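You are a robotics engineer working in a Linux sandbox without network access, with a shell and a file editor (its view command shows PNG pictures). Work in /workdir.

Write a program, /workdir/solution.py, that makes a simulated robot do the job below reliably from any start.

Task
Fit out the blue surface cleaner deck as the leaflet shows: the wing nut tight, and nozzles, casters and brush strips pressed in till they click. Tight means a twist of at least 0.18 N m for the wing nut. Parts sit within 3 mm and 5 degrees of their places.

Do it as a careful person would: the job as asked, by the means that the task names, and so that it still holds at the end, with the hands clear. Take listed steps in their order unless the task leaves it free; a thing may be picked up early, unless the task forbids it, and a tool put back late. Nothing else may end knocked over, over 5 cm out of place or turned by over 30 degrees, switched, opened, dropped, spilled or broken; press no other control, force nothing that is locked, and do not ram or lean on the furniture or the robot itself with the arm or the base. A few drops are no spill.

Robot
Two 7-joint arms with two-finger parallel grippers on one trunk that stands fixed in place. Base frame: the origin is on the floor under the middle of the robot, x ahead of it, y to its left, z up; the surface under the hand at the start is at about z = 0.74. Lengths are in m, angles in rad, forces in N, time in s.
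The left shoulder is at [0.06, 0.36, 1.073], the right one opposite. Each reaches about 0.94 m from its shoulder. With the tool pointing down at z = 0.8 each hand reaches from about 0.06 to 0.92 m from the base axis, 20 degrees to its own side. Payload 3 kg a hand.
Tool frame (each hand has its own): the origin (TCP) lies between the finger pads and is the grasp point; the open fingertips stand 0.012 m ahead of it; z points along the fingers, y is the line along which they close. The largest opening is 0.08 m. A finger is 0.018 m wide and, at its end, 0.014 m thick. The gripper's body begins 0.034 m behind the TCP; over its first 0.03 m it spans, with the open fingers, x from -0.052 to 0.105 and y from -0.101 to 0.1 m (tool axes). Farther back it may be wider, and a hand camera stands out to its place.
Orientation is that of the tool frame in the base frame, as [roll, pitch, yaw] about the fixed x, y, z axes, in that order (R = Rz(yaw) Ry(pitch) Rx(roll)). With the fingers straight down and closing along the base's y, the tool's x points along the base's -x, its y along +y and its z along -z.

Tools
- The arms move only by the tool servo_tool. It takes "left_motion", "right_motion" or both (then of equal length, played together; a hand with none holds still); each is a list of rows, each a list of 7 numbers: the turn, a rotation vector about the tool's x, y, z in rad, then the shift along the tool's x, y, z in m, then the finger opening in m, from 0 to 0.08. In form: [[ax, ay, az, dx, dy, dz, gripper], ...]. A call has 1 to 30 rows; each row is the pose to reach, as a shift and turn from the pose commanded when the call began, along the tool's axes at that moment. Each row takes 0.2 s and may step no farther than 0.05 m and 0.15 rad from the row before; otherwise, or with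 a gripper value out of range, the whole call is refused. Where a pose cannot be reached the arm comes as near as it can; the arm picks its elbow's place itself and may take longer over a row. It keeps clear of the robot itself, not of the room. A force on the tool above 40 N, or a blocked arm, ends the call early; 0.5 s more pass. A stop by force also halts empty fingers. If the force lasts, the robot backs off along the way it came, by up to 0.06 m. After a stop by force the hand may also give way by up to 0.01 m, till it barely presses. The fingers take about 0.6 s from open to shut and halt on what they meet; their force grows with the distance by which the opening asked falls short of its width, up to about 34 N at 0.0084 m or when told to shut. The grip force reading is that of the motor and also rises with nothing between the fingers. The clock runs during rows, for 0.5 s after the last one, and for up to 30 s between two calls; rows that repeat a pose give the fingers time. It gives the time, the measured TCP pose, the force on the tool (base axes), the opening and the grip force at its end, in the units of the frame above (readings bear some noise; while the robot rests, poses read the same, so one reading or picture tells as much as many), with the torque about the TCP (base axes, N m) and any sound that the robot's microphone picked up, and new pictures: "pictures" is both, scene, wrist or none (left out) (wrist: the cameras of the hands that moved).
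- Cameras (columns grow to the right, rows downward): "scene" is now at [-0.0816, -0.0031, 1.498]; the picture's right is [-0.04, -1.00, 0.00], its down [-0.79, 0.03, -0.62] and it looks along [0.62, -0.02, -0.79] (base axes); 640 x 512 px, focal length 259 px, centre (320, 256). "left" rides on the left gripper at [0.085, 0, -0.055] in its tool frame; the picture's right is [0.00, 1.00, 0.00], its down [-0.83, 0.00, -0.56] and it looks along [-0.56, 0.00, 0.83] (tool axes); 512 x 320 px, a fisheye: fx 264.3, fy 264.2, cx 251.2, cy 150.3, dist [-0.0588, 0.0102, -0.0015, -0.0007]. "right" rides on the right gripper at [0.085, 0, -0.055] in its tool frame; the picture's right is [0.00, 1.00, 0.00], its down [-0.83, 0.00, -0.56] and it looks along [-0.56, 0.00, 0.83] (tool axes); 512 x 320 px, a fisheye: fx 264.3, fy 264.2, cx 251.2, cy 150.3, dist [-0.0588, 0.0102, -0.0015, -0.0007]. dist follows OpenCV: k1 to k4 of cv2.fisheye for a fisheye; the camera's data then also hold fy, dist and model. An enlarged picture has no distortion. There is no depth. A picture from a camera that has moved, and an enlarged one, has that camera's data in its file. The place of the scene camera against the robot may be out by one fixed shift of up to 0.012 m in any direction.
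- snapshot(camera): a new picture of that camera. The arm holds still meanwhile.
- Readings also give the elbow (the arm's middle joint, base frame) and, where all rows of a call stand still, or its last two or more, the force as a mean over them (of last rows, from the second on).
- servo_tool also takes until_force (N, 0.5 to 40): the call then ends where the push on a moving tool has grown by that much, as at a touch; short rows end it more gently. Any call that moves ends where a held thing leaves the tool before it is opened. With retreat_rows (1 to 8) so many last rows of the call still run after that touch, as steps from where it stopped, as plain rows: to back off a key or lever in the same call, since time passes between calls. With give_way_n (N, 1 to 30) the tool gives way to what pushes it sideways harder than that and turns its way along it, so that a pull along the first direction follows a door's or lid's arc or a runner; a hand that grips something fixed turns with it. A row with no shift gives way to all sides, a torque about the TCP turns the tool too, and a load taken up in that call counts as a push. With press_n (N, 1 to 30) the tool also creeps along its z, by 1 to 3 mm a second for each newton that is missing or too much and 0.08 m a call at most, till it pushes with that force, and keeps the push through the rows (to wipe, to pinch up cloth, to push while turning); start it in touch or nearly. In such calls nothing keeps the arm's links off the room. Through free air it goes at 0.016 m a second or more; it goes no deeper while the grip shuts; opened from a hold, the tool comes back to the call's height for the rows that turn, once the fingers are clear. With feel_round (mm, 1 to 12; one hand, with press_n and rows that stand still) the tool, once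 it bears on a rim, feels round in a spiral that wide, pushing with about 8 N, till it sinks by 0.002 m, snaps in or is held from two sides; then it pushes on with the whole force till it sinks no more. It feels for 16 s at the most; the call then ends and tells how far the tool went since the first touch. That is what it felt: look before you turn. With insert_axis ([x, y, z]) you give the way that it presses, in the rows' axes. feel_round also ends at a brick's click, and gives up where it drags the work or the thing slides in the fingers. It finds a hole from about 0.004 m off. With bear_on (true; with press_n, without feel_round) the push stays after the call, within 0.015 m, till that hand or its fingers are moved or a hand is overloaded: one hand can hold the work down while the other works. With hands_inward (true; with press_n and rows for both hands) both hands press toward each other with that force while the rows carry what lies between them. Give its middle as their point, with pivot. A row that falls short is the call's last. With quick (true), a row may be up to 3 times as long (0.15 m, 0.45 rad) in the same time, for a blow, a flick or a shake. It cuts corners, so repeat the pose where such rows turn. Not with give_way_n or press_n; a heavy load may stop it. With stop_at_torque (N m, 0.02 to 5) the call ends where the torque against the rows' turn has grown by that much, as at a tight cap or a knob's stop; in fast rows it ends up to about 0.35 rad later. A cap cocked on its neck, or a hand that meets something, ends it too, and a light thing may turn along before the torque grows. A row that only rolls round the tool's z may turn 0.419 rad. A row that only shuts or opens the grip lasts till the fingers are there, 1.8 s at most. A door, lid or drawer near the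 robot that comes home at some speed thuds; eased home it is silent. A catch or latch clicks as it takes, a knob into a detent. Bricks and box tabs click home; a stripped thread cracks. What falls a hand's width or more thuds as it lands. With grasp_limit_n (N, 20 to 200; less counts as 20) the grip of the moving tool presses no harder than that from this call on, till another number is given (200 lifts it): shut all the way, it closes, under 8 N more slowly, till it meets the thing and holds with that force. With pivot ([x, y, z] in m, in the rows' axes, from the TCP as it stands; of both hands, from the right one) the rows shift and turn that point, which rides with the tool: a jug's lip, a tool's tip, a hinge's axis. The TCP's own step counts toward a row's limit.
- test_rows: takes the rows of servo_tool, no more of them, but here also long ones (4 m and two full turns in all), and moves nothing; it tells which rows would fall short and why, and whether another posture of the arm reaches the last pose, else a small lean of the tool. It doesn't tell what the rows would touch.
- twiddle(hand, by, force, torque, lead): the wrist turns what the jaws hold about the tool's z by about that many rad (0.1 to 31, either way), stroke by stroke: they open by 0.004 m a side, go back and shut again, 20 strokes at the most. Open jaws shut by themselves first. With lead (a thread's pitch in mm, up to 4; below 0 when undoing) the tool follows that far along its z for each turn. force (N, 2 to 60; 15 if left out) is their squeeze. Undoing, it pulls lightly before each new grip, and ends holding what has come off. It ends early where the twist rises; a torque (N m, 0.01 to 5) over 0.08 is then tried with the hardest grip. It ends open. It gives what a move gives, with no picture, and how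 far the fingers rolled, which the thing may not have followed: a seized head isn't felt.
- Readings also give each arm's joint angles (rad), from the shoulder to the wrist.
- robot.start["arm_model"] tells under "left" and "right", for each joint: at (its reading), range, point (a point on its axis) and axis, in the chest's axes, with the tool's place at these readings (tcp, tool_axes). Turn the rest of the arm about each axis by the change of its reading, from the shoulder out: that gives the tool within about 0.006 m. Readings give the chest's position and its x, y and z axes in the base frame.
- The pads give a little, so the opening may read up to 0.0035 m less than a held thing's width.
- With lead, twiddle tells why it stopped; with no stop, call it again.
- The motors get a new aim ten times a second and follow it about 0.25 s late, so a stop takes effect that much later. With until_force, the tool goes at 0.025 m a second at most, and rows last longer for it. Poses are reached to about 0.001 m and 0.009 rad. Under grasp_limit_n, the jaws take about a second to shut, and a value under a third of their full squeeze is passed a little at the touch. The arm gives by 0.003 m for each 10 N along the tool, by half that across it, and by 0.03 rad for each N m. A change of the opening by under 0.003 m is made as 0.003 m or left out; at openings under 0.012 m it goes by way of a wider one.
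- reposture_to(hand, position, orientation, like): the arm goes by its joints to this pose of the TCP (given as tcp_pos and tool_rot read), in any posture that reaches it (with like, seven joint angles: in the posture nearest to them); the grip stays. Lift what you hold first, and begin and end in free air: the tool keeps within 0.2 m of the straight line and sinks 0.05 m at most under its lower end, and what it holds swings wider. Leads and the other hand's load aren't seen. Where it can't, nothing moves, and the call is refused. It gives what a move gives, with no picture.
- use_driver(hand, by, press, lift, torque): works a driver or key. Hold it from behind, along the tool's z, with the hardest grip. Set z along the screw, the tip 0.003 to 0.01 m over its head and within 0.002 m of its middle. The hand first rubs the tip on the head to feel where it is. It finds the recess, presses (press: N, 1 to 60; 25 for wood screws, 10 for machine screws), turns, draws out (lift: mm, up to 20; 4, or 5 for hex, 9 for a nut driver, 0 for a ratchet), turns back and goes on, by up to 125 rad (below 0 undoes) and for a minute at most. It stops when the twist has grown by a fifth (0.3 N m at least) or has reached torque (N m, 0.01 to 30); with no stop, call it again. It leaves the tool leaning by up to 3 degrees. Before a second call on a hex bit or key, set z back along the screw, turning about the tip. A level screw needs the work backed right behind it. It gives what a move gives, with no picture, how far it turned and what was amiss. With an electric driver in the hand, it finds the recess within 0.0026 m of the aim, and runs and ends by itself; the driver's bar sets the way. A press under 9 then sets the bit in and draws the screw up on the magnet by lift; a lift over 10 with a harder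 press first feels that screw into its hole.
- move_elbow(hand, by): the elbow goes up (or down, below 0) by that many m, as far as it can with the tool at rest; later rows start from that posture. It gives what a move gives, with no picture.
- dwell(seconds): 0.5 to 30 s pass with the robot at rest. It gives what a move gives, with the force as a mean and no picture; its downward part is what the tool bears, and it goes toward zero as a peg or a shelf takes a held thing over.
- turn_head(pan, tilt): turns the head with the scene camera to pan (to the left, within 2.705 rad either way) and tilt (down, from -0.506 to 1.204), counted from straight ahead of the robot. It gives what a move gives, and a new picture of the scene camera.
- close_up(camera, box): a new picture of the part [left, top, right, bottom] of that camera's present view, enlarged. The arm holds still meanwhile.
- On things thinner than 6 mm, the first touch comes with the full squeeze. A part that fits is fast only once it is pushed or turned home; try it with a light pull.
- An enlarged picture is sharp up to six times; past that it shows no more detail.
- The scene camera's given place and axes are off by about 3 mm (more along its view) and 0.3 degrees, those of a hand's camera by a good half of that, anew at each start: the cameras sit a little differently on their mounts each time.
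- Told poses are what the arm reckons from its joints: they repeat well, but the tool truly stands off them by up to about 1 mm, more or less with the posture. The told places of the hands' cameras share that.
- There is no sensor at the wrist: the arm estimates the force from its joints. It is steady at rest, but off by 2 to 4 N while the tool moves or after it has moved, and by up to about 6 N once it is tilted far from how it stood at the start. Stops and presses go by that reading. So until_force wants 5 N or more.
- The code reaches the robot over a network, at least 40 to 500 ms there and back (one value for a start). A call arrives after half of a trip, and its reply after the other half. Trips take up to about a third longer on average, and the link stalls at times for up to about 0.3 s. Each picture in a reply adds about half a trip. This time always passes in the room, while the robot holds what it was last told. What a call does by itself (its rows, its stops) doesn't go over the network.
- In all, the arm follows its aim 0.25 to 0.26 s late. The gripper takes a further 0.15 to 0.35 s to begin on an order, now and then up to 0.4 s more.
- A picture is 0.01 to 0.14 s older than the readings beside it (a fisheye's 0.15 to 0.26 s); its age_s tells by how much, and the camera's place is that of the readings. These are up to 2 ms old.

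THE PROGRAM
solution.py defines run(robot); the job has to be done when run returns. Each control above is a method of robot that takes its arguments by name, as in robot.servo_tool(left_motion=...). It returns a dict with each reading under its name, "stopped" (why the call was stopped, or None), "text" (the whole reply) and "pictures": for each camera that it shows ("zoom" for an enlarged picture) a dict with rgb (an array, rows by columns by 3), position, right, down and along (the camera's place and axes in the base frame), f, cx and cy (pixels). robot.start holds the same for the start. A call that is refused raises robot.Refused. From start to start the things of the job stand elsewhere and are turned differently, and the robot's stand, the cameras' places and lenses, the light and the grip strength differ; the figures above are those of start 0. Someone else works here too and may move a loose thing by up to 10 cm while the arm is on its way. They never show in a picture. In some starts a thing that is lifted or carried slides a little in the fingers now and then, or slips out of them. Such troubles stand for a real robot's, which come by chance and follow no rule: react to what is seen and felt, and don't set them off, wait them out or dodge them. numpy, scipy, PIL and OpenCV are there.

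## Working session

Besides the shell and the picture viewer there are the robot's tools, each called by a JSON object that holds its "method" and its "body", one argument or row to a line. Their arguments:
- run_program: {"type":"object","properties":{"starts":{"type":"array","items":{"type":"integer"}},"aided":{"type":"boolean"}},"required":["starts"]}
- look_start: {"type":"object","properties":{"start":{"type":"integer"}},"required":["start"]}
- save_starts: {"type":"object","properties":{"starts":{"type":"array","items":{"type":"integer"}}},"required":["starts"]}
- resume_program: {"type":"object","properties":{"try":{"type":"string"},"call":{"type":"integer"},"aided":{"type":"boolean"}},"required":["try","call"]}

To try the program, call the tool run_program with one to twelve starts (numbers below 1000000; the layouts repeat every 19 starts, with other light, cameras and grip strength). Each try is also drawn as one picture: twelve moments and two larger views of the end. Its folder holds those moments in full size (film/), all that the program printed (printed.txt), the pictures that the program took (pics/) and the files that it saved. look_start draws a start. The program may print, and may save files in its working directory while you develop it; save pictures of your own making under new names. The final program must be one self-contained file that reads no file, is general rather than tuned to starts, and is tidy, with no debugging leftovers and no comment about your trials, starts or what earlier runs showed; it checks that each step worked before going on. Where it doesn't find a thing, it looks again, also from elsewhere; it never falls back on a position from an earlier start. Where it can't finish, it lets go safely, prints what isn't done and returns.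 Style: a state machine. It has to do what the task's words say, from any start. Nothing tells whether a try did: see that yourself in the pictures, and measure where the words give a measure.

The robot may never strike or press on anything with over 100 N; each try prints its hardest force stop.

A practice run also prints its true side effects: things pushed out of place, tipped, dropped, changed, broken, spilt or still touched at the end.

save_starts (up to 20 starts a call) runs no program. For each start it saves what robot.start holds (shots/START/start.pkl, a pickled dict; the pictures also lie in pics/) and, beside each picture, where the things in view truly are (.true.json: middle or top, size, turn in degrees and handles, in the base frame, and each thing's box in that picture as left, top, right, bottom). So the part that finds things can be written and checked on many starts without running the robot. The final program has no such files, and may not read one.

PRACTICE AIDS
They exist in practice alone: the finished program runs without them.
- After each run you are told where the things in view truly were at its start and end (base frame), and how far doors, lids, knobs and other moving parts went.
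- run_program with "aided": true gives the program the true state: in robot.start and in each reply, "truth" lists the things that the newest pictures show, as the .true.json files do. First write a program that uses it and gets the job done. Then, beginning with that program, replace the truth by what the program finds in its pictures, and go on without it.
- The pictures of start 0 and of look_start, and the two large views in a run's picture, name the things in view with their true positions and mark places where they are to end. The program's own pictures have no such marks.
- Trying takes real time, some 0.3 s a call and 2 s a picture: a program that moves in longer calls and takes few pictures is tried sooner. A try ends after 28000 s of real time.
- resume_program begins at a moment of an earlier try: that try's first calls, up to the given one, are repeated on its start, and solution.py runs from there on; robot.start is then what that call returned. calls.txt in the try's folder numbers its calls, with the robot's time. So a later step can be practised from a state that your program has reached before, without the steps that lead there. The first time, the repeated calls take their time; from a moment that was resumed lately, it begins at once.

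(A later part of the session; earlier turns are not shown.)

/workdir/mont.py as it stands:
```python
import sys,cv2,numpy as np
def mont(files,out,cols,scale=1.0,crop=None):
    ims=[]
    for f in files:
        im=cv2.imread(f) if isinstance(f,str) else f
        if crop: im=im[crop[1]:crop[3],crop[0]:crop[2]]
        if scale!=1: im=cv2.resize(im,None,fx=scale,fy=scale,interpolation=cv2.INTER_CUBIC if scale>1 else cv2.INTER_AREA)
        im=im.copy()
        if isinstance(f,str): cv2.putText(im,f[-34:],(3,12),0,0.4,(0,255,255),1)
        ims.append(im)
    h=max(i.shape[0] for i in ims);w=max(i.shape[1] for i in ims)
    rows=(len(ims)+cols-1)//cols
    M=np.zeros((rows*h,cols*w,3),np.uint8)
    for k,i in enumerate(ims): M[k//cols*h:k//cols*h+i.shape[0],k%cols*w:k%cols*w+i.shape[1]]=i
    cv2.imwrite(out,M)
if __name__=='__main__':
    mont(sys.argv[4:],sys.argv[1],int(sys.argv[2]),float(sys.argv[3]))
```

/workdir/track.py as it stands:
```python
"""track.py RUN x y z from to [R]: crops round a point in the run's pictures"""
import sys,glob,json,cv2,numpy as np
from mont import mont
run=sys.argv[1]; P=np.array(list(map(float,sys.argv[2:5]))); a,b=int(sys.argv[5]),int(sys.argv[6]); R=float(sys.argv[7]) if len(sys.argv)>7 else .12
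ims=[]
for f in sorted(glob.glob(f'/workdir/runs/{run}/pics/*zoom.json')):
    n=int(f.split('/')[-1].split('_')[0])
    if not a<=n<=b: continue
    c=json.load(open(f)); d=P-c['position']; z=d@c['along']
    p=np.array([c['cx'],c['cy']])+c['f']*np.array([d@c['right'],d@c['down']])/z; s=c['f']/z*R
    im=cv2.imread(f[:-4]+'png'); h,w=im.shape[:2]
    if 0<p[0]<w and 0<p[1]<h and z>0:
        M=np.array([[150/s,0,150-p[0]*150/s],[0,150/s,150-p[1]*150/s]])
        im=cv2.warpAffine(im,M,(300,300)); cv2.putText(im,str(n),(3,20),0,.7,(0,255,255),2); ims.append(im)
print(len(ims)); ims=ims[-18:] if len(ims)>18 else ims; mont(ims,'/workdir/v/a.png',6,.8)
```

```bash
cd /workdir; cat dev/p9_job.py
```

```text
# ---------------------------------------------------------------- the job

PITCH, NUT_TRAVEL = 1 * MM, 6.8 * MM
DECK_LIFT = 0.045
MOST_SETBACKS, MOST_LIFTS = 14, 5


class Step:
    """One part to fit: its seat and its mate in the frame of the thing that takes it.

    It fits again after a turn by period; entry is the height over the seat at which it meets its mate.
    """

    def __init__(self, kind, host, seat, period, entry, mate, mate_pose):
        self.kind, self.host, self.seat, self.period = kind, host, seat, period
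        self.entry, self.mate, self.mate_pose = entry * MM, mate, mate_pose
        self.clicks, self.thing = kind in ("nozzle", "caster", "strip"), None


def leaflet_steps(deck):
    """The steps in the leaflet's order; of like parts, those that sit far from the robot come first."""
    far_first = lambda turns, point: sorted(turns, key=lambda pose: -carry(deck @ pose, point)[0])
    steps = [Step(kind, "deck", shift(z=height * MM), period, 89 - height, "spindle", np.eye(4))
             for kind, height, period in (("bearing", 52, 15), ("bar", 61, 180), ("nut", 77, 15))]
    for end in (shift(0.092), shift(-0.092)):
        steps.append(Step("nozzle", "bar", raised(end, 0.018), 15, 13, "bar end", end))
    for lug in far_first(LUGS, X):
        socket = shift(*carry(lug, X * SOCKET_RADIUS * MM))
        steps.append(Step("caster", "deck", raised(socket, SOCKET_TOP * MM), 360, 18, "socket", socket))
    for quarter in far_first(symmetric_turns(90), X):
        steps.append(Step("strip", "deck", raised(quarter, 0.069), 360, 11, "groove", np.eye(4)))
    return steps


class Job:
    """The state machine.  Each state is a method that does its work, checks it and returns the next state."""

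    def __init__(self, robot):
        self.rig = Rig(robot)
        self.bench = Bench(self.rig)
        self.pilot = Pilot(self.rig, self.bench)
        self.steps, self.step, self.setbacks = [], None, 0
        self.thing, self.visit, self.handover, self.aside = None, None, None, False
        self.sought, self.viewpoints, self.hints_left = None, [], 0
        self.lay, self.deck_astray, self.lifts_left = None, False, MOST_LIFTS

    def run(self, state=None):
        state = state or self.prepare
        while state:
            try:
                state = state()
            except (Setback, ValueError, self.rig.robot.Refused) as trouble:
                print(f"{state.__name__}: {trouble}")
                self.setbacks += 1
                state = self.recover
            if self.setbacks > MOST_SETBACKS and state not in (self.tick_off, self.next_step, self.finish, None):
                state = self.give_up

    # ------------------------------------------------------------ helpers

    @property
    def hand(self):
        """The hand that holds a part."""
        return next((hand for hand in self.rig.loads if hand != self.bench.holder), None)

    @property
    def latched(self):
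        """Whether the part of this step has clicked into its place."""
        return bool(self.step) and self.step.clicks and self.rig.clicked

    def host(self, step):
        return self.bench.deck if step.host == "deck" else next(s.thing for s in self.steps if s.kind == step.host)

    @property
    def seat_pose(self):
        return self.host(self.step).pose @ self.step.seat

    def planner(self, thing, room=None, held=False):
        step = self.step
        seats = [self.seat_pose @ spin for spin in symmetric_turns(step.period)]
        return Planner(self.pilot, room or self.bench.room(thing), thing.kind, seats, step.entry + 0.018, held)

    def plan_search(self, kind=None, first=()):
        """Lists what to look at, and from where: these first, then all the bench, then under the deck.

        With no eye given, a point is looked at from all sides, for a part of that kind that lies anyhow.
        """
        deck = self.bench.middle
        self.sought, self.viewpoints, self.hints_left = kind, list(first), 4
        for ahead, aside in ((-0.13, -0.3), (0.17, -0.3), (-0.12, 0.12), (0.05, 0.36), (0.12, 0.05), (0.03, -0.42)):
            point = deck + [ahead, aside, 0]
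            self.viewpoints.append((point, point + 0.42 * Z))
        for angle in np.array([180, -90, 90, -20, 20]) * DEG:
            out, up = (0.34, 0.14) if abs(angle) > 1 else (0.25, 0.27)
            self.viewpoints.append((deck + 0.12 * heading(angle), deck + out * heading(angle) + up * Z))
        self.viewpoints += [(deck + aside * Y, None) for aside in (0, -0.3, 0.3) if kind]

    def miss(self, thing, plainly=False):
        """Drops what is known of a part, and plans to look for it from where it was last."""
        point = thing.centre * [1, 1, 0] + (TABLE + 0.02) * Z
        first = [(point, None), (point, point + 0.31 * Z)]
        self.bench.forget(thing)
        self.plan_search(thing.kind, first[::-1] if plainly else first)

    def look_on(self):
        bench = self.bench
        bench.hints = [hint for hint in bench.hints if all(norm(hint - thing.cloud()).min() > 0.02 for thing in bench.loose())]
        point, eye = self.viewpoints[0]
        if eye is None:
            return self.hunt(self.sought, self.viewpoints.pop(0)[0])
        low = eye[2] < TABLE + 0.28
        if low and bench.hints and self.hints_left:
            self.hints_left -= 1
            point = bench.hints.pop(0)
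            eye = point + 0.3 * Z + 0.1 * unit((point - bench.middle) * [1, 1, 0])
        else:
            self.viewpoints.pop(0)
        hand = self.pilot.aim(point, eye)
        if hand:
            bench.notice(hand)
            if low and not bench.every("bearing"):
                bench.peer(hand, point, "bearing")

    def views_round(self, point, radius, height, *but):
        views = []
        for aside in (0.12 * Y, -0.12 * X, -0.12 * Y):
            hand = self.pilot.aim(point, point + aside + height * Z)
            views += [self.bench.view(hand, point, radius, *but)] if hand else []
        return views

    def hunt(self, kind, point):
        """Looks round that point for a part that may lie anyhow: first widely, then closely."""
        fit = self.bench.stray(kind, self.views_round(point, 0.2, 0.3))
        if fit and fit.merit > 0.15:
            point = carry(fit.pose, SHAPES[kind].centre)
            closer = self.bench.stray(kind, self.views_round(point, SHAPES[kind].radius + 0.025, 0.27))
            fit = closer if closer and closer.merit > fit.merit - 0.15 else fit
            if fit.merit > 0.85 * close_looks(kind).least:
                self.bench.add(kind, fit.pose)

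    def candidates(self):
        """The parts that would do for the step; one that has fallen on the deck goes first."""
        fallen = self.bench.fallen(self.step.kind)
        return fallen if fallen and self.setbacks < MOST_SETBACKS / 2 else self.bench.loose(self.step.kind)

    def is_home(self, thing):
        """Whether a part that only rests on the spindle, and was lost from sight, sits in its place."""
        return (thing.kind in ("bearing", "bar") and gap_between(thing.pose, self.seat_pose)[0] < 2.5 * MM
                and thing.pose[2, 2] > 0.997)

    def is_trapped(self, thing, wholly):
        """Whether the deck in its cradle leaves no easy way to a part, or if wholly, no way at all."""
        if self.bench.overhang(thing.cloud()) < -0.04:
            return False
        planner = self.planner(thing, self.bench.bare_room())
        return not (planner.picks(thing.pose) or wholly and planner.tight_picks(thing.pose))

    @property
    def may_lift(self):
        return self.lifts_left > 0 and not self.bench.fallen()

    def best_of(self, things, find):
        """Plans the easiest pick of any of these things; tells whether there is one."""
        options = [(pick, thing) for thing in things for pick in find(self.planner(thing), thing.pose)]
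        if options:
            self.visit, self.thing = min(options, key=lambda option: option[0].cost)
        return bool(options)

    def approach(self, thing, visit):
        """Hovers over a loose part, and checks that it is still there."""
        self.pilot.travel(visit.hand, visit.hover, visit.joints)
        if self.rig.opening[visit.hand] < OPEN and self.bench.room().hand_room(visit.hover, OPEN) > 0:
            self.rig.stay(visit.hand, opening=OPEN)
        if not self.bench.confirm(visit.hand, thing):
            self.miss(thing)
            self.pilot.failed.append((visit.hand, visit.hover))
            raise Setback(f"the {thing.kind} is not where it was")

    def take(self, hand, thing, grip):
        """Shuts the fingers, and checks by their width that they hold the thing, whatever befalls the other hand."""
        with contextlib.suppress(Setback):
            self.rig.stay(hand, opening=0)
        if not -5 * MM < self.rig.width(hand) - grip.width < 3 * MM:
            return False
        self.bench.forget(thing)
        grip = grip.moved_to(inverse(thing.pose) @ self.rig.tool(hand))
        self.rig.loads[hand] = Load(thing, grip.leaning(0) if grip.lean else grip, self.rig.width(hand))
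        return True

    def grasp(self, thing, visit, tool):
        """From the visit's hover, takes the thing with the tool at that pose."""
        rig, hand = self.rig, visit.hand
        self.pilot.failed.append((hand, visit.hover))
        rig.glide(hand, backed(tool, 0.05), backed(tool, 0.022), opening=visit.opening, rest=3)
        blocked = rig.glide(hand, tool, until_force=10) > 2.5 * MM
        if blocked:
            out = visit.opening / 2 + np.array([2, 7, 12]) * MM
            self.bench.snags += list(carry(rig.tool(hand), cuboid((-7 * MM, 0, 7 * MM), (*out, *-out), (0.012,))))
        if blocked or not self.take(hand, thing, visit.grip):
            self.let_go(hand, visit.opening, HOVER)
            if thing.kind in PARTS:
                self.miss(thing, plainly=self.setbacks % 2 == 0)
            raise Setback(f"the fingers did not get hold of the {thing.kind}")
        self.pilot.failed.pop()

    def let_go(self, hand, opening, back=0.045):
        """Opens the fingers and draws the hand back along them."""
        rig = self.rig
        if hand in rig.loads:
            pose, thing = rig.load_pose(hand), rig.loads.pop(hand).thing
            if all(load.thing is not thing for load in rig.loads.values()):
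                thing.pose = pose
                self.bench.things.append(thing)
        rig.stay(hand, opening=opening)
        rig.glide(hand, backed(rig.tool(hand), 0.015), backed(rig.tool(hand), back), step=0.02)

    def ease_nut(self, visit, nut, angle):
        """Turns the wing nut back by that angle, which leaves its wings between the fingers at the visit's pose."""
        rig, hand, tool = self.rig, visit.hand, backed(visit.tool, 0.0185)
        self.steps[2].thing = None
        rig.glide(hand, visit.hover @ turn(Z, angle), opening=visit.opening)
        if rig.glide(hand, tool @ turn(Z, angle), until_force=10) > 2.5 * MM:
            raise Setback("the fingers do not get round the wing nut")
        rig.stay(hand, opening=0)
        try:
            rig.glide(hand, tool, step=0.01)
            nut.pose = nut.pose @ turn(Z, angle)
        finally:
            rig.stay(hand, opening=visit.opening)

    def take_deck(self, hands):
        """Takes the deck by its spindle, with the first of these hands that can, and lifts it.

        If the nut is on, the handle is the bar's hub; the nut is eased for that, and tightened anew afterwards.
        """
        deck, arms = self.bench.deck, self.rig.arms
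        nuts = [thing for thing in self.bench.assembly if thing.kind == "nut"]
        handle = self.steps[1].thing if nuts else deck
        angle = (yaw_of(inverse(nuts[0].pose) @ handle.pose) + 0.2) % np.pi - 0.2 if nuts else 0
        planner = self.planner(handle, self.bench.room(handle, *nuts))
        visits = [visit for visit in planner.picks(handle.pose) or planner.tight_picks(handle.pose)
                  if tilt_of(inverse(deck.pose) @ visit.tool) < 14 * DEG and norm(visit.grip.spot[:2]) < MM]
        if not visits:
            self.pilot.failed, self.bench.snags = [], []
            raise Setback("no hand gets at the spindle")
        visit = min(visits, key=lambda visit: visit.cost + 3 * hands.index(visit.hand)
                    + 9 * (arms[visit.hand].roll_room(visit.joints) < angle))
        self.pilot.travel(visit.hand, visit.hover, visit.joints)
        self.deck_astray = True
        if angle > 0.2:
            self.ease_nut(visit, nuts[0], angle)
        self.grasp(deck, visit, visit.tool)
        self.steps[2].thing = None
        self.rig.glide(visit.hand, raised(self.rig.tool(visit.hand), DECK_LIFT), step=0.006, until_force=35)
        return visit.hand

    def sight_deck(self, hand):
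        """Looks with the other hand whether the deck has turned between the pads."""
        bench, load, pose, other = self.bench, self.rig.loads[hand], self.rig.load_pose(hand), OTHER[hand]
        bench.move_deck(pose)
        if self.pilot.aim(bench.deck.centre, bench.deck.centre + [0, 0.27 * self.rig.arms[other].side, 0.22]):
            bench.follow_deck([bench.view(other, bench.deck.centre, 0.22)])
            self.pilot.park(other)
        yaw = yaw_of(inverse(pose) @ bench.deck.pose)
        if abs(yaw) > DEG:
            load.grip = load.grip.moved_to(turn(Z, -yaw) @ load.grip.pose)

    def strip_view(self, hand, *but):
        """A view of a strip in the hand, from the fingers to its end on the camera's side."""
        end = carry(self.rig.load_pose(hand), strip_end(self.rig.loads[hand].grip))
        return self.bench.view(hand, 0.6 * end + 0.4 * self.rig.tool(hand)[:3, 3], 0.065, *but)

    def measure_load(self, hand, eyes=None):
        """Finds how the part sits between the pads; tells how far it has slid."""
        load, tool, before = self.rig.loads[hand], self.rig.tool(hand), self.rig.load_pose(hand)
        shape, looks, curved = load.thing.shape, close_looks(load.thing.kind), load.thing.kind == "strip"
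        views = [self.strip_view(hand) if curved and eye == hand else
                 self.bench.view(eye, carry(before, shape.centre), min(shape.radius, 0.09) + 0.012) for eye in eyes or [hand]]
        fit = (looks.curve_in_grip if curved else looks.in_grip)(views, tool, inverse(load.grip.pose))
        if fit.score < (0.5 if curved and not eyes else 0.25):
            self.aside = True
            raise Setback(f"the {load.thing.kind} does not show as it should in the {hand} hand")
        pose = righted(load.thing.kind, fit.pose, views)
        load.grip = load.grip.moved_to(inverse(pose) @ tool)
        distance, angle = gap_between(before @ shift(*shape.centre), pose @ shift(*shape.centre))
        return distance > 4 * MM or angle > 8 * DEG

    def sight_seat(self, hand, seat):
        """The seat as it shows from the hand that hovers over it."""
        step, host = self.step, self.host(self.step)
        mate, shape = host.pose @ step.mate_pose, SHAPES[step.mate]
< truncated lines 294-442 >
...o its seat from where it lies: one of them, or what hems it in, is moved."""
        things, self.aside = self.candidates(), True
        if not things:
            return self.give_up
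        if self.best_of(things, Planner.picks):
            return self.pick
        near = [(other, thing) for thing in things for other in self.bench.loose()
                if other is not thing and norm(other.cloud() - thing.centre).min() < 0.11]
        in_the_way = [other for other, thing in near if self.planner(thing, self.bench.room(thing, other)).picks(thing.pose)]
        if self.best_of(in_the_way, Planner.picks):
            return self.pick
        trapped = [thing for thing in things if self.may_lift and self.setbacks > 1 and self.is_trapped(thing, wholly=False)]
        if not trapped or self.setbacks <= 1 + min(len(self.bench.assembly), 5):
            ways = [(Planner.tight_picks, self.pick), (Planner.drags, self.drag)]
            for find, state in ways[::-1] if self.setbacks % 3 == 2 else ways:
                if self.best_of(things, find):
                    return state
        if trapped:
            self.thing = trapped[0]
            return self.lift_deck
        if self.best_of([other for other, _ in near], Planner.picks):
            return self.pick
        self.pilot.failed, self.bench.snags = [], []
        self.miss(things[0])
        raise Setback(f"no hand gets at the {self.step.kind}")

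    def drag(self):
        """Draws a part that no grip gets at into the open."""
        rig, thing, drag, hand = self.rig, self.thing, self.visit, self.visit.hand
        before = thing.centre
        self.approach(thing, drag)
        if norm(thing.centre - before) > 5 * MM:
            raise Setback(f"the {thing.kind} lies otherwise than it seemed")
        rig.stay(hand, opening=0)
        rig.glide(hand, raised(drag.tool, 0.012))
        rig.glide(hand, raised(drag.tool, -5 * MM), step=0.002, until_force=6)
        rig.play(hand, [shift(*share * drag.way) @ rig.tool(hand) for share in np.linspace(0, 1, 16)], press_n=6)
        self.let_go(hand, 0, HOVER)
        self.miss(thing, plainly=True)
        self.setbacks += 1
        return self.choose

    def lift_deck(self):
        """Holds the deck aside, away from a part that lies under it."""
        rig, bench = self.rig, self.bench
        self.lifts_left, self.setbacks = self.lifts_left - 1, 0
        hand = self.take_deck(sorted(HANDS, key=lambda hand: rig.arms[hand].side * (self.thing.centre - bench.middle)[1]))
        side = np.sign((bench.middle - self.thing.centre)[1] + 0.03 * rig.arms[hand].side)
        rig.glide(hand, shift(y=0.24 * side) @ rig.tool(hand), step=0.008)
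        return self.uncover

    def uncover(self):
        """While the deck is held aside, moves a part out from under its place."""
        self.bench.move_deck(self.rig.load_pose(self.bench.holder))
        under, self.aside = [thing for thing in self.bench.loose() if self.is_trapped(thing, wholly=False)], True
        return self.pick if self.best_of(under, Planner.picks) or self.best_of(under, Planner.tight_picks) else self.lower_deck

    def lower_deck(self):
        """Sets the deck back in its cradle, and feels round where it comes down on the cradle's cheeks."""
        rig, bench = self.rig, self.bench
        hand = bench.holder or self.take_deck(HANDS)
        self.pilot.park(OTHER[hand])
        rig.glide(hand, raised(bench.cradle.pose @ rig.loads[hand].grip.pose, DECK_LIFT), step=0.008)
        self.sight_deck(hand)
        home = bench.cradle.pose @ rig.loads[hand].grip.pose
        rig.glide(hand, raised(home, DECK_LIFT), step=0.008)
        for size in (1.5, 2.5, 3.5, 4.5):
            if rig.glide(hand, raised(home, -MM), step=0.002, until_force=10) < 2.5 * MM:
                break
            level = raised(home, rig.tool(hand)[2, 3] - home[2, 3] - 1.5 * MM)
            rig.play(hand, [shift(*size * MM * reach * heading(12 * reach)) @ level @ turn(Z, size * reach * np.sin(31 * reach) / 200)
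                            for reach in np.linspace(0.1, 1, 28)] + [level] * 2)
        bench.move_deck(rig.load_pose(hand))
        self.let_go(hand, rig.width(hand) + 0.02, HOVER)
        return self.check_deck

    def check_deck(self):
        """Looks whether the deck sits in its cradle."""
        bench = self.bench
        if not bench.follow_deck(self.views_round(bench.deck.centre, 0.26, 0.34, bench.deck)):
            raise Setback("the deck does not show where it was let go")
        if not bench.cradled():
            self.setbacks += 1
            return self.lower_deck
        self.deck_astray = False
        bench.move_deck(bench.cradle.pose)
        return self.next_step

    def pick(self):
        rig, bench, thing, visit, hand = self.rig, self.bench, self.thing, self.visit, self.visit.hand
        self.approach(thing, visit)
        tool, room = thing.pose @ visit.grip.pose, bench.room(thing)
        distance, angle = gap_between(tool, visit.tool)
        tool = frame((turn(Z, yaw_of(tool @ inverse(visit.tool))) @ visit.tool)[:3, :3], [*tool[:2, 3], visit.tool[2, 3]])
        if distance > 0.012 or angle > 12 * DEG or room.hand_room(tool, visit.opening, visit.grip.width) < -1.2 * MM:
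            if self.setbacks > 1:
                self.pilot.failed.append((hand, visit.hover))
            raise Setback(f"the {thing.kind} lies otherwise than it seemed")
        self.grasp(thing, visit, tool)
        self.lay, tool = thing.pose, rig.tool(hand)
        roofed = not bench.holder and bench.overhang(thing.cloud()) > -2 * MM
        up = 0.002 if roofed or room.hand_room(raised(tool, 0.024), rig.width(hand)) < 0 else 0.024
        rig.glide(hand, raised(tool, up), raised(backed(tool, HOVER - up), up), step=0.015)
        return self.lay_down if self.aside else self.route

    def route(self):
        """Decides what the hand that holds the part does with it."""
        load = self.rig.loads[self.hand]
        onward = self.planner(load.thing, held=True).onward(self.hand, load.grip)
        if isinstance(onward, Handover):
            self.handover = onward
            return self.hand_over
        self.visit = onward
        return self.seat if onward else self.lay_down

    def hand_over(self):
        rig, giver, taker = self.rig, self.handover.giver, self.handover.taker
        load = rig.loads[giver.hand]
        self.pilot.travel(giver.hand, giver.tool, giver.joints)
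        if rig.opening[taker.hand] < OPEN:
            rig.stay(taker.hand, opening=OPEN)
        self.pilot.travel(taker.hand, taker.hover, taker.joints)
        if self.measure_load(giver.hand, HANDS) or Planner.between_hands(load.grip, taker.grip) < -3 * MM:
            self.pilot.park(taker.hand)
            raise Setback(f"the {load.thing.kind} has slid in the fingers")
        shape, before = close_looks(load.thing.kind).shape, rig.load_pose(giver.hand)
        view = self.bench.view(taker.hand, carry(before, shape.centre), shape.radius + 0.012)
        load.thing.pose = Fit(shape, before, [view], [0.02] * 3 + [1.5 * MM] * 3, (3, 1.5, 0.7)).pose
        tool = load.thing.pose @ taker.grip.pose
        rig.glide(taker.hand, backed(tool, 0.03), opening=taker.opening, rest=3)
        if rig.glide(taker.hand, tool, until_force=10) > 2.5 * MM or not self.take(taker.hand, load.thing, taker.grip):
            self.let_go(taker.hand, taker.opening, 0.08)
            self.pilot.park(taker.hand)
            raise Setback(f"the {taker.hand} hand did not get hold of the {load.thing.kind}")
        self.let_go(giver.hand, giver.opening, 0.08)
        self.pilot.park(giver.hand)
        self.measure_load(taker.hand)
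        return self.route

    def lay_down(self):
        """Puts the load on a free spot of the bench, if it can one from which it can be fitted."""
        rig, hand = self.rig, self.hand
        load = rig.loads[hand]
        now, later = self.planner(load.thing, held=True), self.planner(load.thing)
        spots, upright = self.bench.free_spots(hand, self.lay[:3, 3]), DOWN @ inverse(load.grip.pose)
        visits = list(itertools.islice(now.layings(hand, load.grip, (self.lay, upright), spots, 2), 12))
        visit = visits[0] if visits else now.setting(hand, load.grip, self.lay, 0.05)
        if not visit:
            raise Setback(f"there is no room to lay the {load.thing.kind} down")
        if load.thing.kind == self.step.kind:
            every_way = itertools.islice(now.layings(hand, load.grip, (self.lay,), spots, 12), 300)
            visit = later.useful(every_way, directly=True) or later.useful(visits, directly=False) or visit
        self.pilot.travel(hand, visit.hover, visit.joints)
        rig.glide(hand, raised(visit.tool, 0.015))
        rig.glide(hand, raised(visit.tool, -0.001), step=0.003, until_force=6)
        self.let_go(hand, visit.opening, HOVER)
        self.miss(load.thing, plainly=True)
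        self.setbacks += 1
        return self.choose

    def seat(self):
        rig, visit, hand = self.rig, self.visit, self.hand
        thing = self.thing
        self.pilot.travel(hand, visit.hover, visit.joints)
        if self.measure_load(hand):
            raise Setback(f"the {thing.kind} has slid in the fingers")
        seat = self.sight_seat(hand, visit.part)
        if not self.insert(hand, seat):
            rig.glide(hand, raised(rig.tool(hand), self.step.entry + 0.015 - self.height_over(hand, seat)), until_force=15)
            raise Setback(f"the {thing.kind} did not go home")
        if self.latched:
            return self.release
        if thing.kind == "nut":
            seat = raised(seat, self.height_over(hand, seat))
        self.let_go(hand, visit.opening)
        thing.pose, thing.fitted = seat, True
        if not self.sits(hand, thing):
            self.miss(thing)
            raise Setback(f"the {thing.kind} does not show in its place")
        return self.tighten if thing.kind == "nut" else self.tick_off

    def release(self):
        """Lets go of a part that has clicked."""
        self.let_go(self.visit.hand, self.visit.opening)
        self.thing.pose = self.visit.part
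        return self.tick_off

    def tick_off(self):
        self.step.thing, self.thing.fitted = self.thing, True
        print(f"{self.step.kind} fitted")
        return self.next_step

    def tighten(self):
        """Turns the wing nut down in half turns until the twist rises, and tries that twist once more."""
        rig, nut = self.rig, self.thing
        planner, options = self.planner(nut), []
        for hand, half in itertools.product(HANDS, symmetric_turns(180)):
            grip = half @ shift(z=0.0162) @ DOWN
            found = planner.posture(hand, [backed(nut.pose @ grip, HOVER), nut.pose @ grip])
            if found:
                moves = np.abs(found[1] - rig.joints(hand)).max()
                options.append((found[0] + 0.2 * moves + 3 * (rig.arms[hand].roll_room(found[1]) < 1.6), hand, grip, found[1]))
        if not options:
            return self.give_up
        _, hand, grip, joints = min(options, key=lambda option: option[0])
        self.pilot.travel(hand, backed(nut.pose @ grip, HOVER), joints)
        rig.stay(hand, opening=0.052)
        view = self.bench.view(hand, nut.centre, 0.035, nut)
        fits = [Fit(nut.shape, nut.pose @ turn(Z, k * np.pi / 6), [view], [0.005, 0.005, 0.2, 2 * MM, 2 * MM, 0.5 * MM],
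                    (4, 2, 1, 0.6)) for k in range(-3, 3)]
        nut.pose = max(fits, key=lambda fit: fit.score).pose
        nut.pose = shift(*nut.pose[:3, 3]) @ turn(Z, yaw_of(nut.pose))
        rig.glide(hand, backed(nut.pose @ grip, 0.025))
        if rig.glide(hand, nut.pose @ grip, until_force=10) > 2.5 * MM:
            self.let_go(hand, 0.052)
            raise Setback("the fingers do not get round the wing nut")
        middle = nut.pose[:3, 3]
        for _ in range(24):
            astray = (middle - rig.tool(hand)[:3, 3]) * [1, 1, 0]
            if norm(astray) > MM:
                rig.glide(hand, shift(*astray) @ rig.tool(hand))
            tight = self.stroke(hand, np.clip(rig.arms[hand].roll_room(rig.joints(hand)) - 0.8, 0.3, 4.4), 0.41, 0.5)
            if tight:
                rig.stay(hand, opening=0.022)
                tight = self.stroke(hand, 0.6, 0.08, 0.4)
            nut.pose = rig.tool(hand) @ inverse(grip)
            if tight:
                break
            rig.play(hand, [rig.tool(hand) @ turn(Z, -k * np.pi / 8) for k in range(9)], 0.052)
        self.let_go(hand, 0.052)
        turns_left = (nut.pose[2, 3] - self.seat_pose[2, 3]) / PITCH
        nut.pose = shift(*nut.pose[:2, 3], self.seat_pose[2, 3]) @ turn(Z, yaw_of(nut.pose))
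        if not (tight and (self.sits(hand, nut) or abs(turns_left) < 2.5)):
            raise Setback("the wing nut is not down and tight")
        self.sits(hand, self.steps[1].thing)
        return self.tick_off

    def recover(self):
        """Takes stock after a setback."""
        rig, bench = self.rig, self.bench
        if self.latched:
            return self.release
        for hand in rig.emptied():
            pose, thing = rig.load_pose(hand), rig.loads.pop(hand).thing
            if thing is bench.deck:
                bench.move_deck(pose)
                bench.things.append(thing)
            elif all(load.thing is not thing for load in rig.loads.values()):
                thing.pose = pose
                self.miss(thing)
        if not self.step:
            return self.survey if self.steps else self.find_deck
        if self.hand:
            return self.lay_down if self.aside or self.setbacks % 4 == 0 else self.route
        return self.choose

    def give_up(self):
        """Puts down what the hands still hold: in good order if it can, or else on what lies below."""
        rig = self.rig
        for hand in list(rig.loads)[::-1]:
            for orderly in (True, False):
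                try:
                    if hand in rig.emptied():
                        del rig.loads[hand]
                    elif hand in rig.loads and orderly:
                        self.lower_deck() if hand == self.bench.holder else self.lay_down()
                    elif hand in rig.loads:
                        rig.glide(hand, raised(rig.tool(hand), TABLE - rig.tool(hand)[2, 3]), step=0.004, until_force=8)
                        self.let_go(hand, rig.width(hand) + 0.012, HOVER)
                except (Setback, rig.robot.Refused) as trouble:
                    print(trouble)
        return self.finish

    def finish(self):
        missing = [step.kind for step in self.steps if not step.thing] if self.steps else list(PARTS)
        print("not done: " + ", ".join(missing) if missing else "all parts are fitted")
        try:
            for hand in HANDS:
                self.pilot.park(hand)
        except (Setback, self.rig.robot.Refused) as trouble:
            print(trouble)


def run(robot):
    Job(robot).run()
```

```bash
cd /workdir; cat dev/p7_plan.py
```

```text
# ---------------------------------------------------------------- planning

HOVER = 0.06


def backed(tool, distance):
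    return tool @ shift(z=-distance)


def raised(pose, height):
    return shift(z=height) @ pose


class Visit:
    """A hand at a part: its grip, its pose there, and the pose and posture from which it comes."""

    def __init__(self, hand, grip, tool, opening, hover, joints, cost):
        self.hand, self.grip, self.tool, self.opening = hand, grip, tool, opening
        self.hover, self.joints, self.cost = hover, joints, cost

    @property
    def part(self):
        return self.tool @ inverse(self.grip.pose)


class Drag:
    """A hand's shut fingertips on a part: its pose there, the way it draws, and the posture in which it hovers."""

    def __init__(self, hand, tool, way, joints, cost):
        self.hand, self.tool, self.way, self.joints, self.cost = hand, tool, way, joints, cost
        self.hover = raised(tool, HOVER)


class Handover:
    def __init__(self, giver, taker, cost):
        self.giver, self.taker, self.cost = giver, taker, cost


class Planner:
    """Finds how one part gets to its seat.  The seats are the poses that count as its place.

    Plans keep some room in reserve, which may be used up once the part is held.
    """

    def __init__(self, pilot, room, kind, seats, rise, held):
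        self.arms, self.failed, self.middle = pilot.rig.arms, pilot.failed, pilot.meeting_point()
        self.room, self.kind, self.seats, self.rise = room, kind, seats, rise
        self.hands = [hand for hand in HANDS if hand != pilot.bench.holder]
        self.shape, self.postures, self.settings = SHAPES[kind], {}, {}
        self.slack, self.margin = (2 * MM, 0.04) if held else (0, 0.14)
        fitting = [grip for grip in GRIPS[kind] if grip.fitting and self.straddles(grip, grip.width + 10 * MM)]
        self.fitting = sorted(fitting, key=lambda grip: grip.awkwardness)

    def easiest(self, hand, pose):
        """A few of the least strained postures at the pose, and their strains."""
        key = (hand, *np.round(pose[:3].ravel(), 4) + 0.0)
        if key not in self.postures:
            joints = self.arms[hand].postures(pose, self.margin)
            strain = self.arms[hand].strain(joints)
            best = np.argsort(strain)[:12:2]
            self.postures[key] = joints[best], strain[best]
        return self.postures[key]

    def least_strain(self, hand, pose):
        return self.easiest(hand, pose)[1].min(initial=np.inf)

    def posture(self, hand, poses):
        """Strain and posture at the first pose, from which the arm can follow on through the others."""
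        arm = self.arms[hand]
        joints, strain = self.easiest(hand, poses[-1])
        if not len(joints) or any(who == hand and alike(poses[0], pose) for who, pose in self.failed):
            return None
        good = self.room.arm_clear(arm, joints)
        for pose in poses[-2::-1]:
            joints, reached = arm.track(joints, pose, self.margin)
            good &= reached
        if not good.any():
            return None
        strain = np.where(good, np.maximum(strain, arm.strain(joints)), np.inf)
        return strain.min(), joints[strain.argmin()]

    def straddles(self, grip, opening):
        """Whether the pads, and nothing else of the hand, meet the part."""
        local = carry(inverse(grip.pose), self.shape.cloud)
        spot = carry(inverse(grip.pose), grip.spot)
        gaps = hand_gaps(local, opening, grip.width + 1.5 * MM)
        return abs(spot[0]) < 8 * MM and -6 * MM < spot[2] < 10 * MM and gaps[:3].min() > 0 and gaps[3:].min() > 3 * MM

    def picks(self, part, grips=None):
        """The ways to take the part from where it lies, with any grip or one of these, best first."""
        visits, support = [], carry(part, self.shape.corners)[:, 2].min()
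        for grip in GRIPS[self.kind] if grips is None else grips:
            tool = part @ grip.pose
            if tilt_of(tool) > 53 * DEG or abs(tool[2, 1]) > 0.15 or grip.lean:
                continue
            spot = carry(part, grip.spot)
            tool = turn_about(spot, rotvec_of(swing(tool[:3, 1], tool[:3, 1] * [1, 1, 0]))) @ tool
            tool = raised(tool, max(support + 1.2 * MM - carry(tool, PAD)[:, 2].min(), 0))
            grip = grip.moved_to(inverse(part) @ tool)
            for play, cost in ((16 * MM, 0), (10 * MM, 0.3), (6 * MM, 1)):
                opening = grip.width + play
                room = self.room.hand_room(tool, opening, grip.width)
                if room > 0 and self.straddles(grip, opening):
                    break
            else:
                continue
            if not all(self.room.hand_room(backed(tool, back), opening) > 0 for back in (0.015, 0.035, HOVER)):
                continue
            cost += grip.cost + (tilt_of(tool) / (45 * DEG)) ** 2
            for hand in self.hands:
                found = self.posture(hand, [backed(tool, HOVER), tool])
                if found:
                    visits.append(Visit(hand, grip, tool, opening, backed(tool, HOVER), found[1], cost + found[0]))
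        return sorted(visits, key=lambda visit: visit.cost)

    def setting(self, hand, grip, part, rise):
        """The visit that sets the part down from above at that pose, if there is room and reach."""
        tool, opening = part @ grip.pose, min(grip.width + 10 * MM, OPEN)
        key = (hand, grip.width, *np.round(tool[:3].ravel(), 4) + 0.0)
        if key not in self.settings:
            poses = [tool, raised(tool, rise / 2), raised(tool, rise), backed(tool, 0.02), backed(tool, 0.045)]
            clear = all(self.room.hand_room(pose, opening, grip.width) > -self.slack for pose in poses)
            self.settings[key] = clear and self.posture(hand, [raised(tool, rise), backed(tool, 0.045), tool])
        found = self.settings[key]
        return found and Visit(hand, grip, tool, opening, raised(tool, rise), found[1], found[0] + grip.awkwardness)

    def seating(self, hand, grip):
        """The best way to put the part in its place with this grip."""
        if not grip.fitting:
            return None
        strains = [self.least_strain(hand, seat @ grip.pose) for seat in self.seats]
        visits = (self.setting(hand, grip, self.seats[k], self.rise) for k in np.argsort(strains) if strains[k] < np.inf)
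        return next(filter(None, visits), None)

    @staticmethod
    def between_hands(giving, taking):
        """The room that two hands on one part leave each other, as one comes and the other goes."""
        room = np.inf
        for moving, still in ((taking, giving), (giving, taking)):
            cloud = carry(inverse(moving.pose) @ still.pose, hand_cloud(round(still.width / MM)))
            for back in (0, 0.012, 0.03):
                gaps = hand_gaps(cloud + back * Z, moving.width + 9 * MM, moving.width)
                room = min(room, (gaps - MARGINS).min())
                if room <= 0:
                    return room
        return room

    def meeting(self, giver, giving, taking):
        """Where in free air both arms hold the part at ease."""
        taker = OTHER[giver]
        across = unit((backed(taking.pose, 0.2) - backed(giving.pose, 0.2))[:3, 3])
        down = giving.pose[:3, 2] + taking.pose[:3, 2] + 0.01 * giving.pose[:3, 0]
        down = unit(down - across * (down @ across))
        side = self.arms[taker].side * Y
        level = frame(np.column_stack([side, -Z, np.cross(side, -Z)]) @ np.array([across, down, np.cross(across, down)]))
        level = level @ shift(*-(giving.spot + taking.spot) / 2)
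        best = None
        for roll, pitch, yaw in itertools.product((0, -25, 25), (0, -25, -50), (0, -35, 35)):
            part = shift(*self.middle) @ turn(Z, yaw * DEG) @ turn(X, roll * DEG) @ turn(Y, pitch * DEG) @ level
            give, take = part @ giving.pose, part @ taking.pose
            gives = self.posture(giver, [give, backed(give, HOVER), give])
            if not gives or (best and gives[0] >= best.cost):
                continue
            takes = self.posture(taker, [backed(take, HOVER), take])
            if not takes or (best and gives[0] + takes[0] >= best.cost):
                continue
            apart = cKDTree(link_points(self.arms[giver], gives[1])).query(link_points(self.arms[taker], takes[1]))[0]
            if apart.min() > 2.4 * LINK_RADIUS and min(self.room.hand_room(tool, OPEN) for tool in (give, take)) > 0.015:
                best = Handover(Visit(giver, giving, give, giving.width + 9 * MM, give, gives[1], 0),
                                Visit(taker, taking, take, taking.width + 12 * MM, backed(take, HOVER), takes[1], 0),
                                gives[0] + takes[0])
                if best.cost < 0.6:
                    break
        return best

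    def handover(self, hand, grip, limit=np.inf):
        """The best way to pass the part to the other hand, in a grip with which that can seat it.

        A strip that is held from its top is not passed: it is taken anew from the bench more surely.
        """
        options = []
        for taking in self.fitting if self.kind != "strip" or tilt_of(grip.pose) > 62 * DEG else ():
            if taking.awkwardness + 1.5 >= limit or (options and taking.awkwardness + 1.5 > min(options)[0]):
                break
            seating = self.seating(OTHER[hand], taking)
            room = self.between_hands(grip, taking) if seating and seating.cost + 1.5 < limit else -1
            if room > -self.slack:
                options.append((seating.cost + 1.5 + max(1 - room / (2 * MM), 0), len(options), taking))
        best = None
        for cost, _, taking in sorted(options)[:4]:
            if cost >= limit:
                break
            meeting = self.meeting(hand, grip, taking)
            if meeting and cost + meeting.cost / 2 < limit:
                best, limit = meeting, cost + meeting.cost / 2
                best.cost = limit
        return best

    def onward(self, hand, grip, limit=np.inf):
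        """What a hand that holds the part should do with it: seat it or hand it over."""
        seating = self.seating(hand, grip)
        if seating and seating.cost < limit:
            return self.handover(hand, grip, seating.cost - 1) or seating
        return self.handover(hand, grip, limit)

    def best_pick(self, picks, limit=12):
        """The pick that leads to the seat in the easiest way, with the cost of all that."""
        best = None
        for pick in picks:
            onward = pick.cost < limit and self.onward(pick.hand, pick.grip, limit - pick.cost)
            if onward:
                best, limit = pick, pick.cost + onward.cost
        return best, limit

    def tight_grip(self, part, grip, knobs):
        """The grip turned and slid by five knobs from -1 to 1 and centred on the part: its room, pose and opening."""
        cloud, spot = carry(part, self.shape.cloud), carry(part, grip.spot)
        yaw, pitch, roll = knobs[:3] * [12, 10, 8] * DEG
        rot = (turn(Z, yaw) @ part @ grip.pose @ turn(Y, pitch) @ turn(X, roll))[:3, :3]
        tool = frame(rot, spot - rot @ [7.5 * knobs[3], 0, 2.5 + 7.5 * knobs[4]] * MM)
        tips = carry(tool, hand_corners(grip.width + 8 * MM)[0])[:, 2].min()
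        tool = raised(tool, max(cloud[:, 2].min() + 1.2 * MM - tips, 0))
        local = carry(inverse(tool), cloud)
        between = local[(np.abs(local[:, 0]) < 10 * MM) & (np.abs(local[:, 2] + 11 * MM) < 24 * MM), 1]
        spot = carry(inverse(tool), spot)
        widest = grip.width + 8 * MM + 0.03 * grip.lean
        if not len(between) or np.ptp(between) > widest or abs(spot[0]) > 8 * MM or spot[2] > 10.5 * MM:
            return -1, tool, OPEN
        tool, opening = tool @ shift(y=(between.max() + between.min()) / 2), np.ptp(between) + 5 * MM
        own = hand_gaps(carry(inverse(tool), cloud), opening)[3:].min() - 2 * MM
        return min(own, *(self.room.hand_room(backed(tool, back), opening, grip.width) for back in (0, 0.02))), tool, opening

    def tight_picks(self, part):
        """Less sure ways to take a part from a tight place, those with the most room first."""
        starts, visits, chance = [], [], np.random.default_rng(0)
        for grip in GRIPS[self.kind]:
            tool = part @ grip.pose
            if tilt_of(tool) < 55 * DEG and min(self.least_strain(hand, tool) for hand in self.hands) < 9:
                for knobs in cuboid((0,), (-0.9, 0, 0.9), (0.7,)):
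                    knobs = np.append([0, 0], knobs)
                    starts.append((self.tight_grip(part, grip, knobs)[0], grip, knobs))
        for room, grip, knobs in sorted(starts, key=lambda start: -start[0])[:16]:
            for spread in np.linspace(0.8, 0.1, 60):
                trial = np.clip(knobs + spread * chance.standard_normal(5) * (chance.random(5) < 0.6), -1, 1)
                room, knobs = max((room, knobs), (self.tight_grip(part, grip, trial)[0], trial), key=lambda pair: pair[0])
            _, tool, opening = self.tight_grip(part, grip, knobs)
            if room > 0 and all(self.room.hand_room(backed(tool, back), opening) > 0 for back in (0.04, HOVER)):
                grip = Grip(inverse(part) @ tool, grip.spot, grip.width, grip.cost + 3 * abs(tool[2, 1]), False, grip.lean)
                for hand in self.hands:
                    found = self.posture(hand, [backed(tool, HOVER), tool])
                    if found:
                        cost = found[0] + grip.cost + max(8 - 2 * room / MM, 0)
                        visits.append(Visit(hand, grip, tool, opening, backed(tool, HOVER), found[1], cost))
        return sorted(visits, key=lambda visit: visit.cost)

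    def touches(self, part):
        """Poses in which the shut fingertips rest on top of the part, with their costs, best first."""
        cloud, centre, found = carry(part, self.shape.cloud), carry(part, self.shape.centre), []
        steps = np.arange(-4, 5) * 4 * MM
        for offset, yaw in itertools.product(cuboid(steps, steps, (0,)), np.arange(12) * 30 * DEG):
            tool = shift(*centre + offset) @ turn(Z, yaw) @ DOWN
            beyond = (np.abs(carry(inverse(tool), cloud)[:, :2]) - [9 * MM, 13 * MM]).max(axis=1)
            top = cloud[beyond < -2.5 * MM, 2].max(initial=0)
            if top > max(cloud[beyond < MM, 2].max(initial=0) - 1.5 * MM, centre[2]):
                tool = raised(tool, top + 0.013 - centre[2])
                room = self.room.hand_room(tool, 0)
                if room > 0:
                    found.append((100 * (norm(offset) + cloud[:, 2].max() - top - 3 * min(room, 3 * MM)), tool))
        return sorted(found, key=lambda touch: touch[0])

    def drags(self, part):
        """Ways to draw a small part out of a tight place by pressing on its top."""
        if self.shape.radius > 0.06:
            return []
        cloud, touches, drags = carry(part, self.shape.cloud), self.touches(part)[:24], []
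        walls = Room(TABLE, [self.room.cloud[self.room.cloud[:, 2] > cloud[:, 2].min() + 4 * MM]])
        for way in (0.035 * heading(k * 22.5 * DEG) for k in range(16)):
            gaps = [walls.gap(cloud + share * way, 0.04) for share in np.linspace(0, 1, 8)]
            opens = min(gaps) > min(gaps[0], 3 * MM) - MM and gaps[-1] > gaps[0] + 0.01
            for (cost, tool), hand in itertools.product(touches, self.hands) if opens else ():
                poses = [raised(tool, HOVER), tool, shift(*way / 2) @ tool, shift(*way) @ tool]
                found = all(self.room.hand_room(pose, 0) > 0 for pose in poses) and self.posture(hand, poses)
                if found:
                    drags.append(Drag(hand, tool, way, found[1], cost + found[0] - 100 * gaps[-1]))
        return drags

    def layings(self, hand, grip, rests, spots, each):
        """The ways to put the part down with much room round it, resting in one of these ways; so many at each spot."""
        for rest, least, spot in itertools.product(rests, (0.029, 0.012), spots):
            visits = []
            for yaw in np.arange(12) * 30 * DEG if tilt_of(rest @ grip.pose) < 66 * DEG else ():
                part = turn(Z, yaw) @ rest
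                tips = carry(part @ grip.pose, hand_corners(grip.width + 10 * MM)[0])[:, 2].min()
                lowest = min(carry(part, self.shape.corners)[:, 2].min(), tips - MM)
                part = shift(*spot - [*carry(part, self.shape.centre)[:2], lowest]) @ part
                if self.room.gap(carry(part, self.shape.cloud[::5])) > least:
                    visits.append(self.setting(hand, grip, part, 0.05))
            yield from sorted(filter(None, visits), key=lambda visit: visit.cost)[:each]

    def useful(self, layings, directly):
        """The first of these layings from which the part gets to its seat, if asked without changing hands."""
        grips = [grip for grip in self.fitting if any(self.seating(hand, grip) for hand in self.hands)] if directly else None
        return next((visit for visit in layings if self.best_pick(self.picks(visit.part, grips), 8)[0]), None)
```

```bash
cd /workdir; python track.py 067_start1001 0.751 -0.152 0.747 340 371; ls runs/067_start1001/film
```

```text
12
00_0s.png
01_22s.png
02_65s.png
03_97s.png
04_140s.png
05_186s.png
06_280s.png
07_380s.png
08_503s.png
09_628s.png
10_981s.png
11_1129s.png
```

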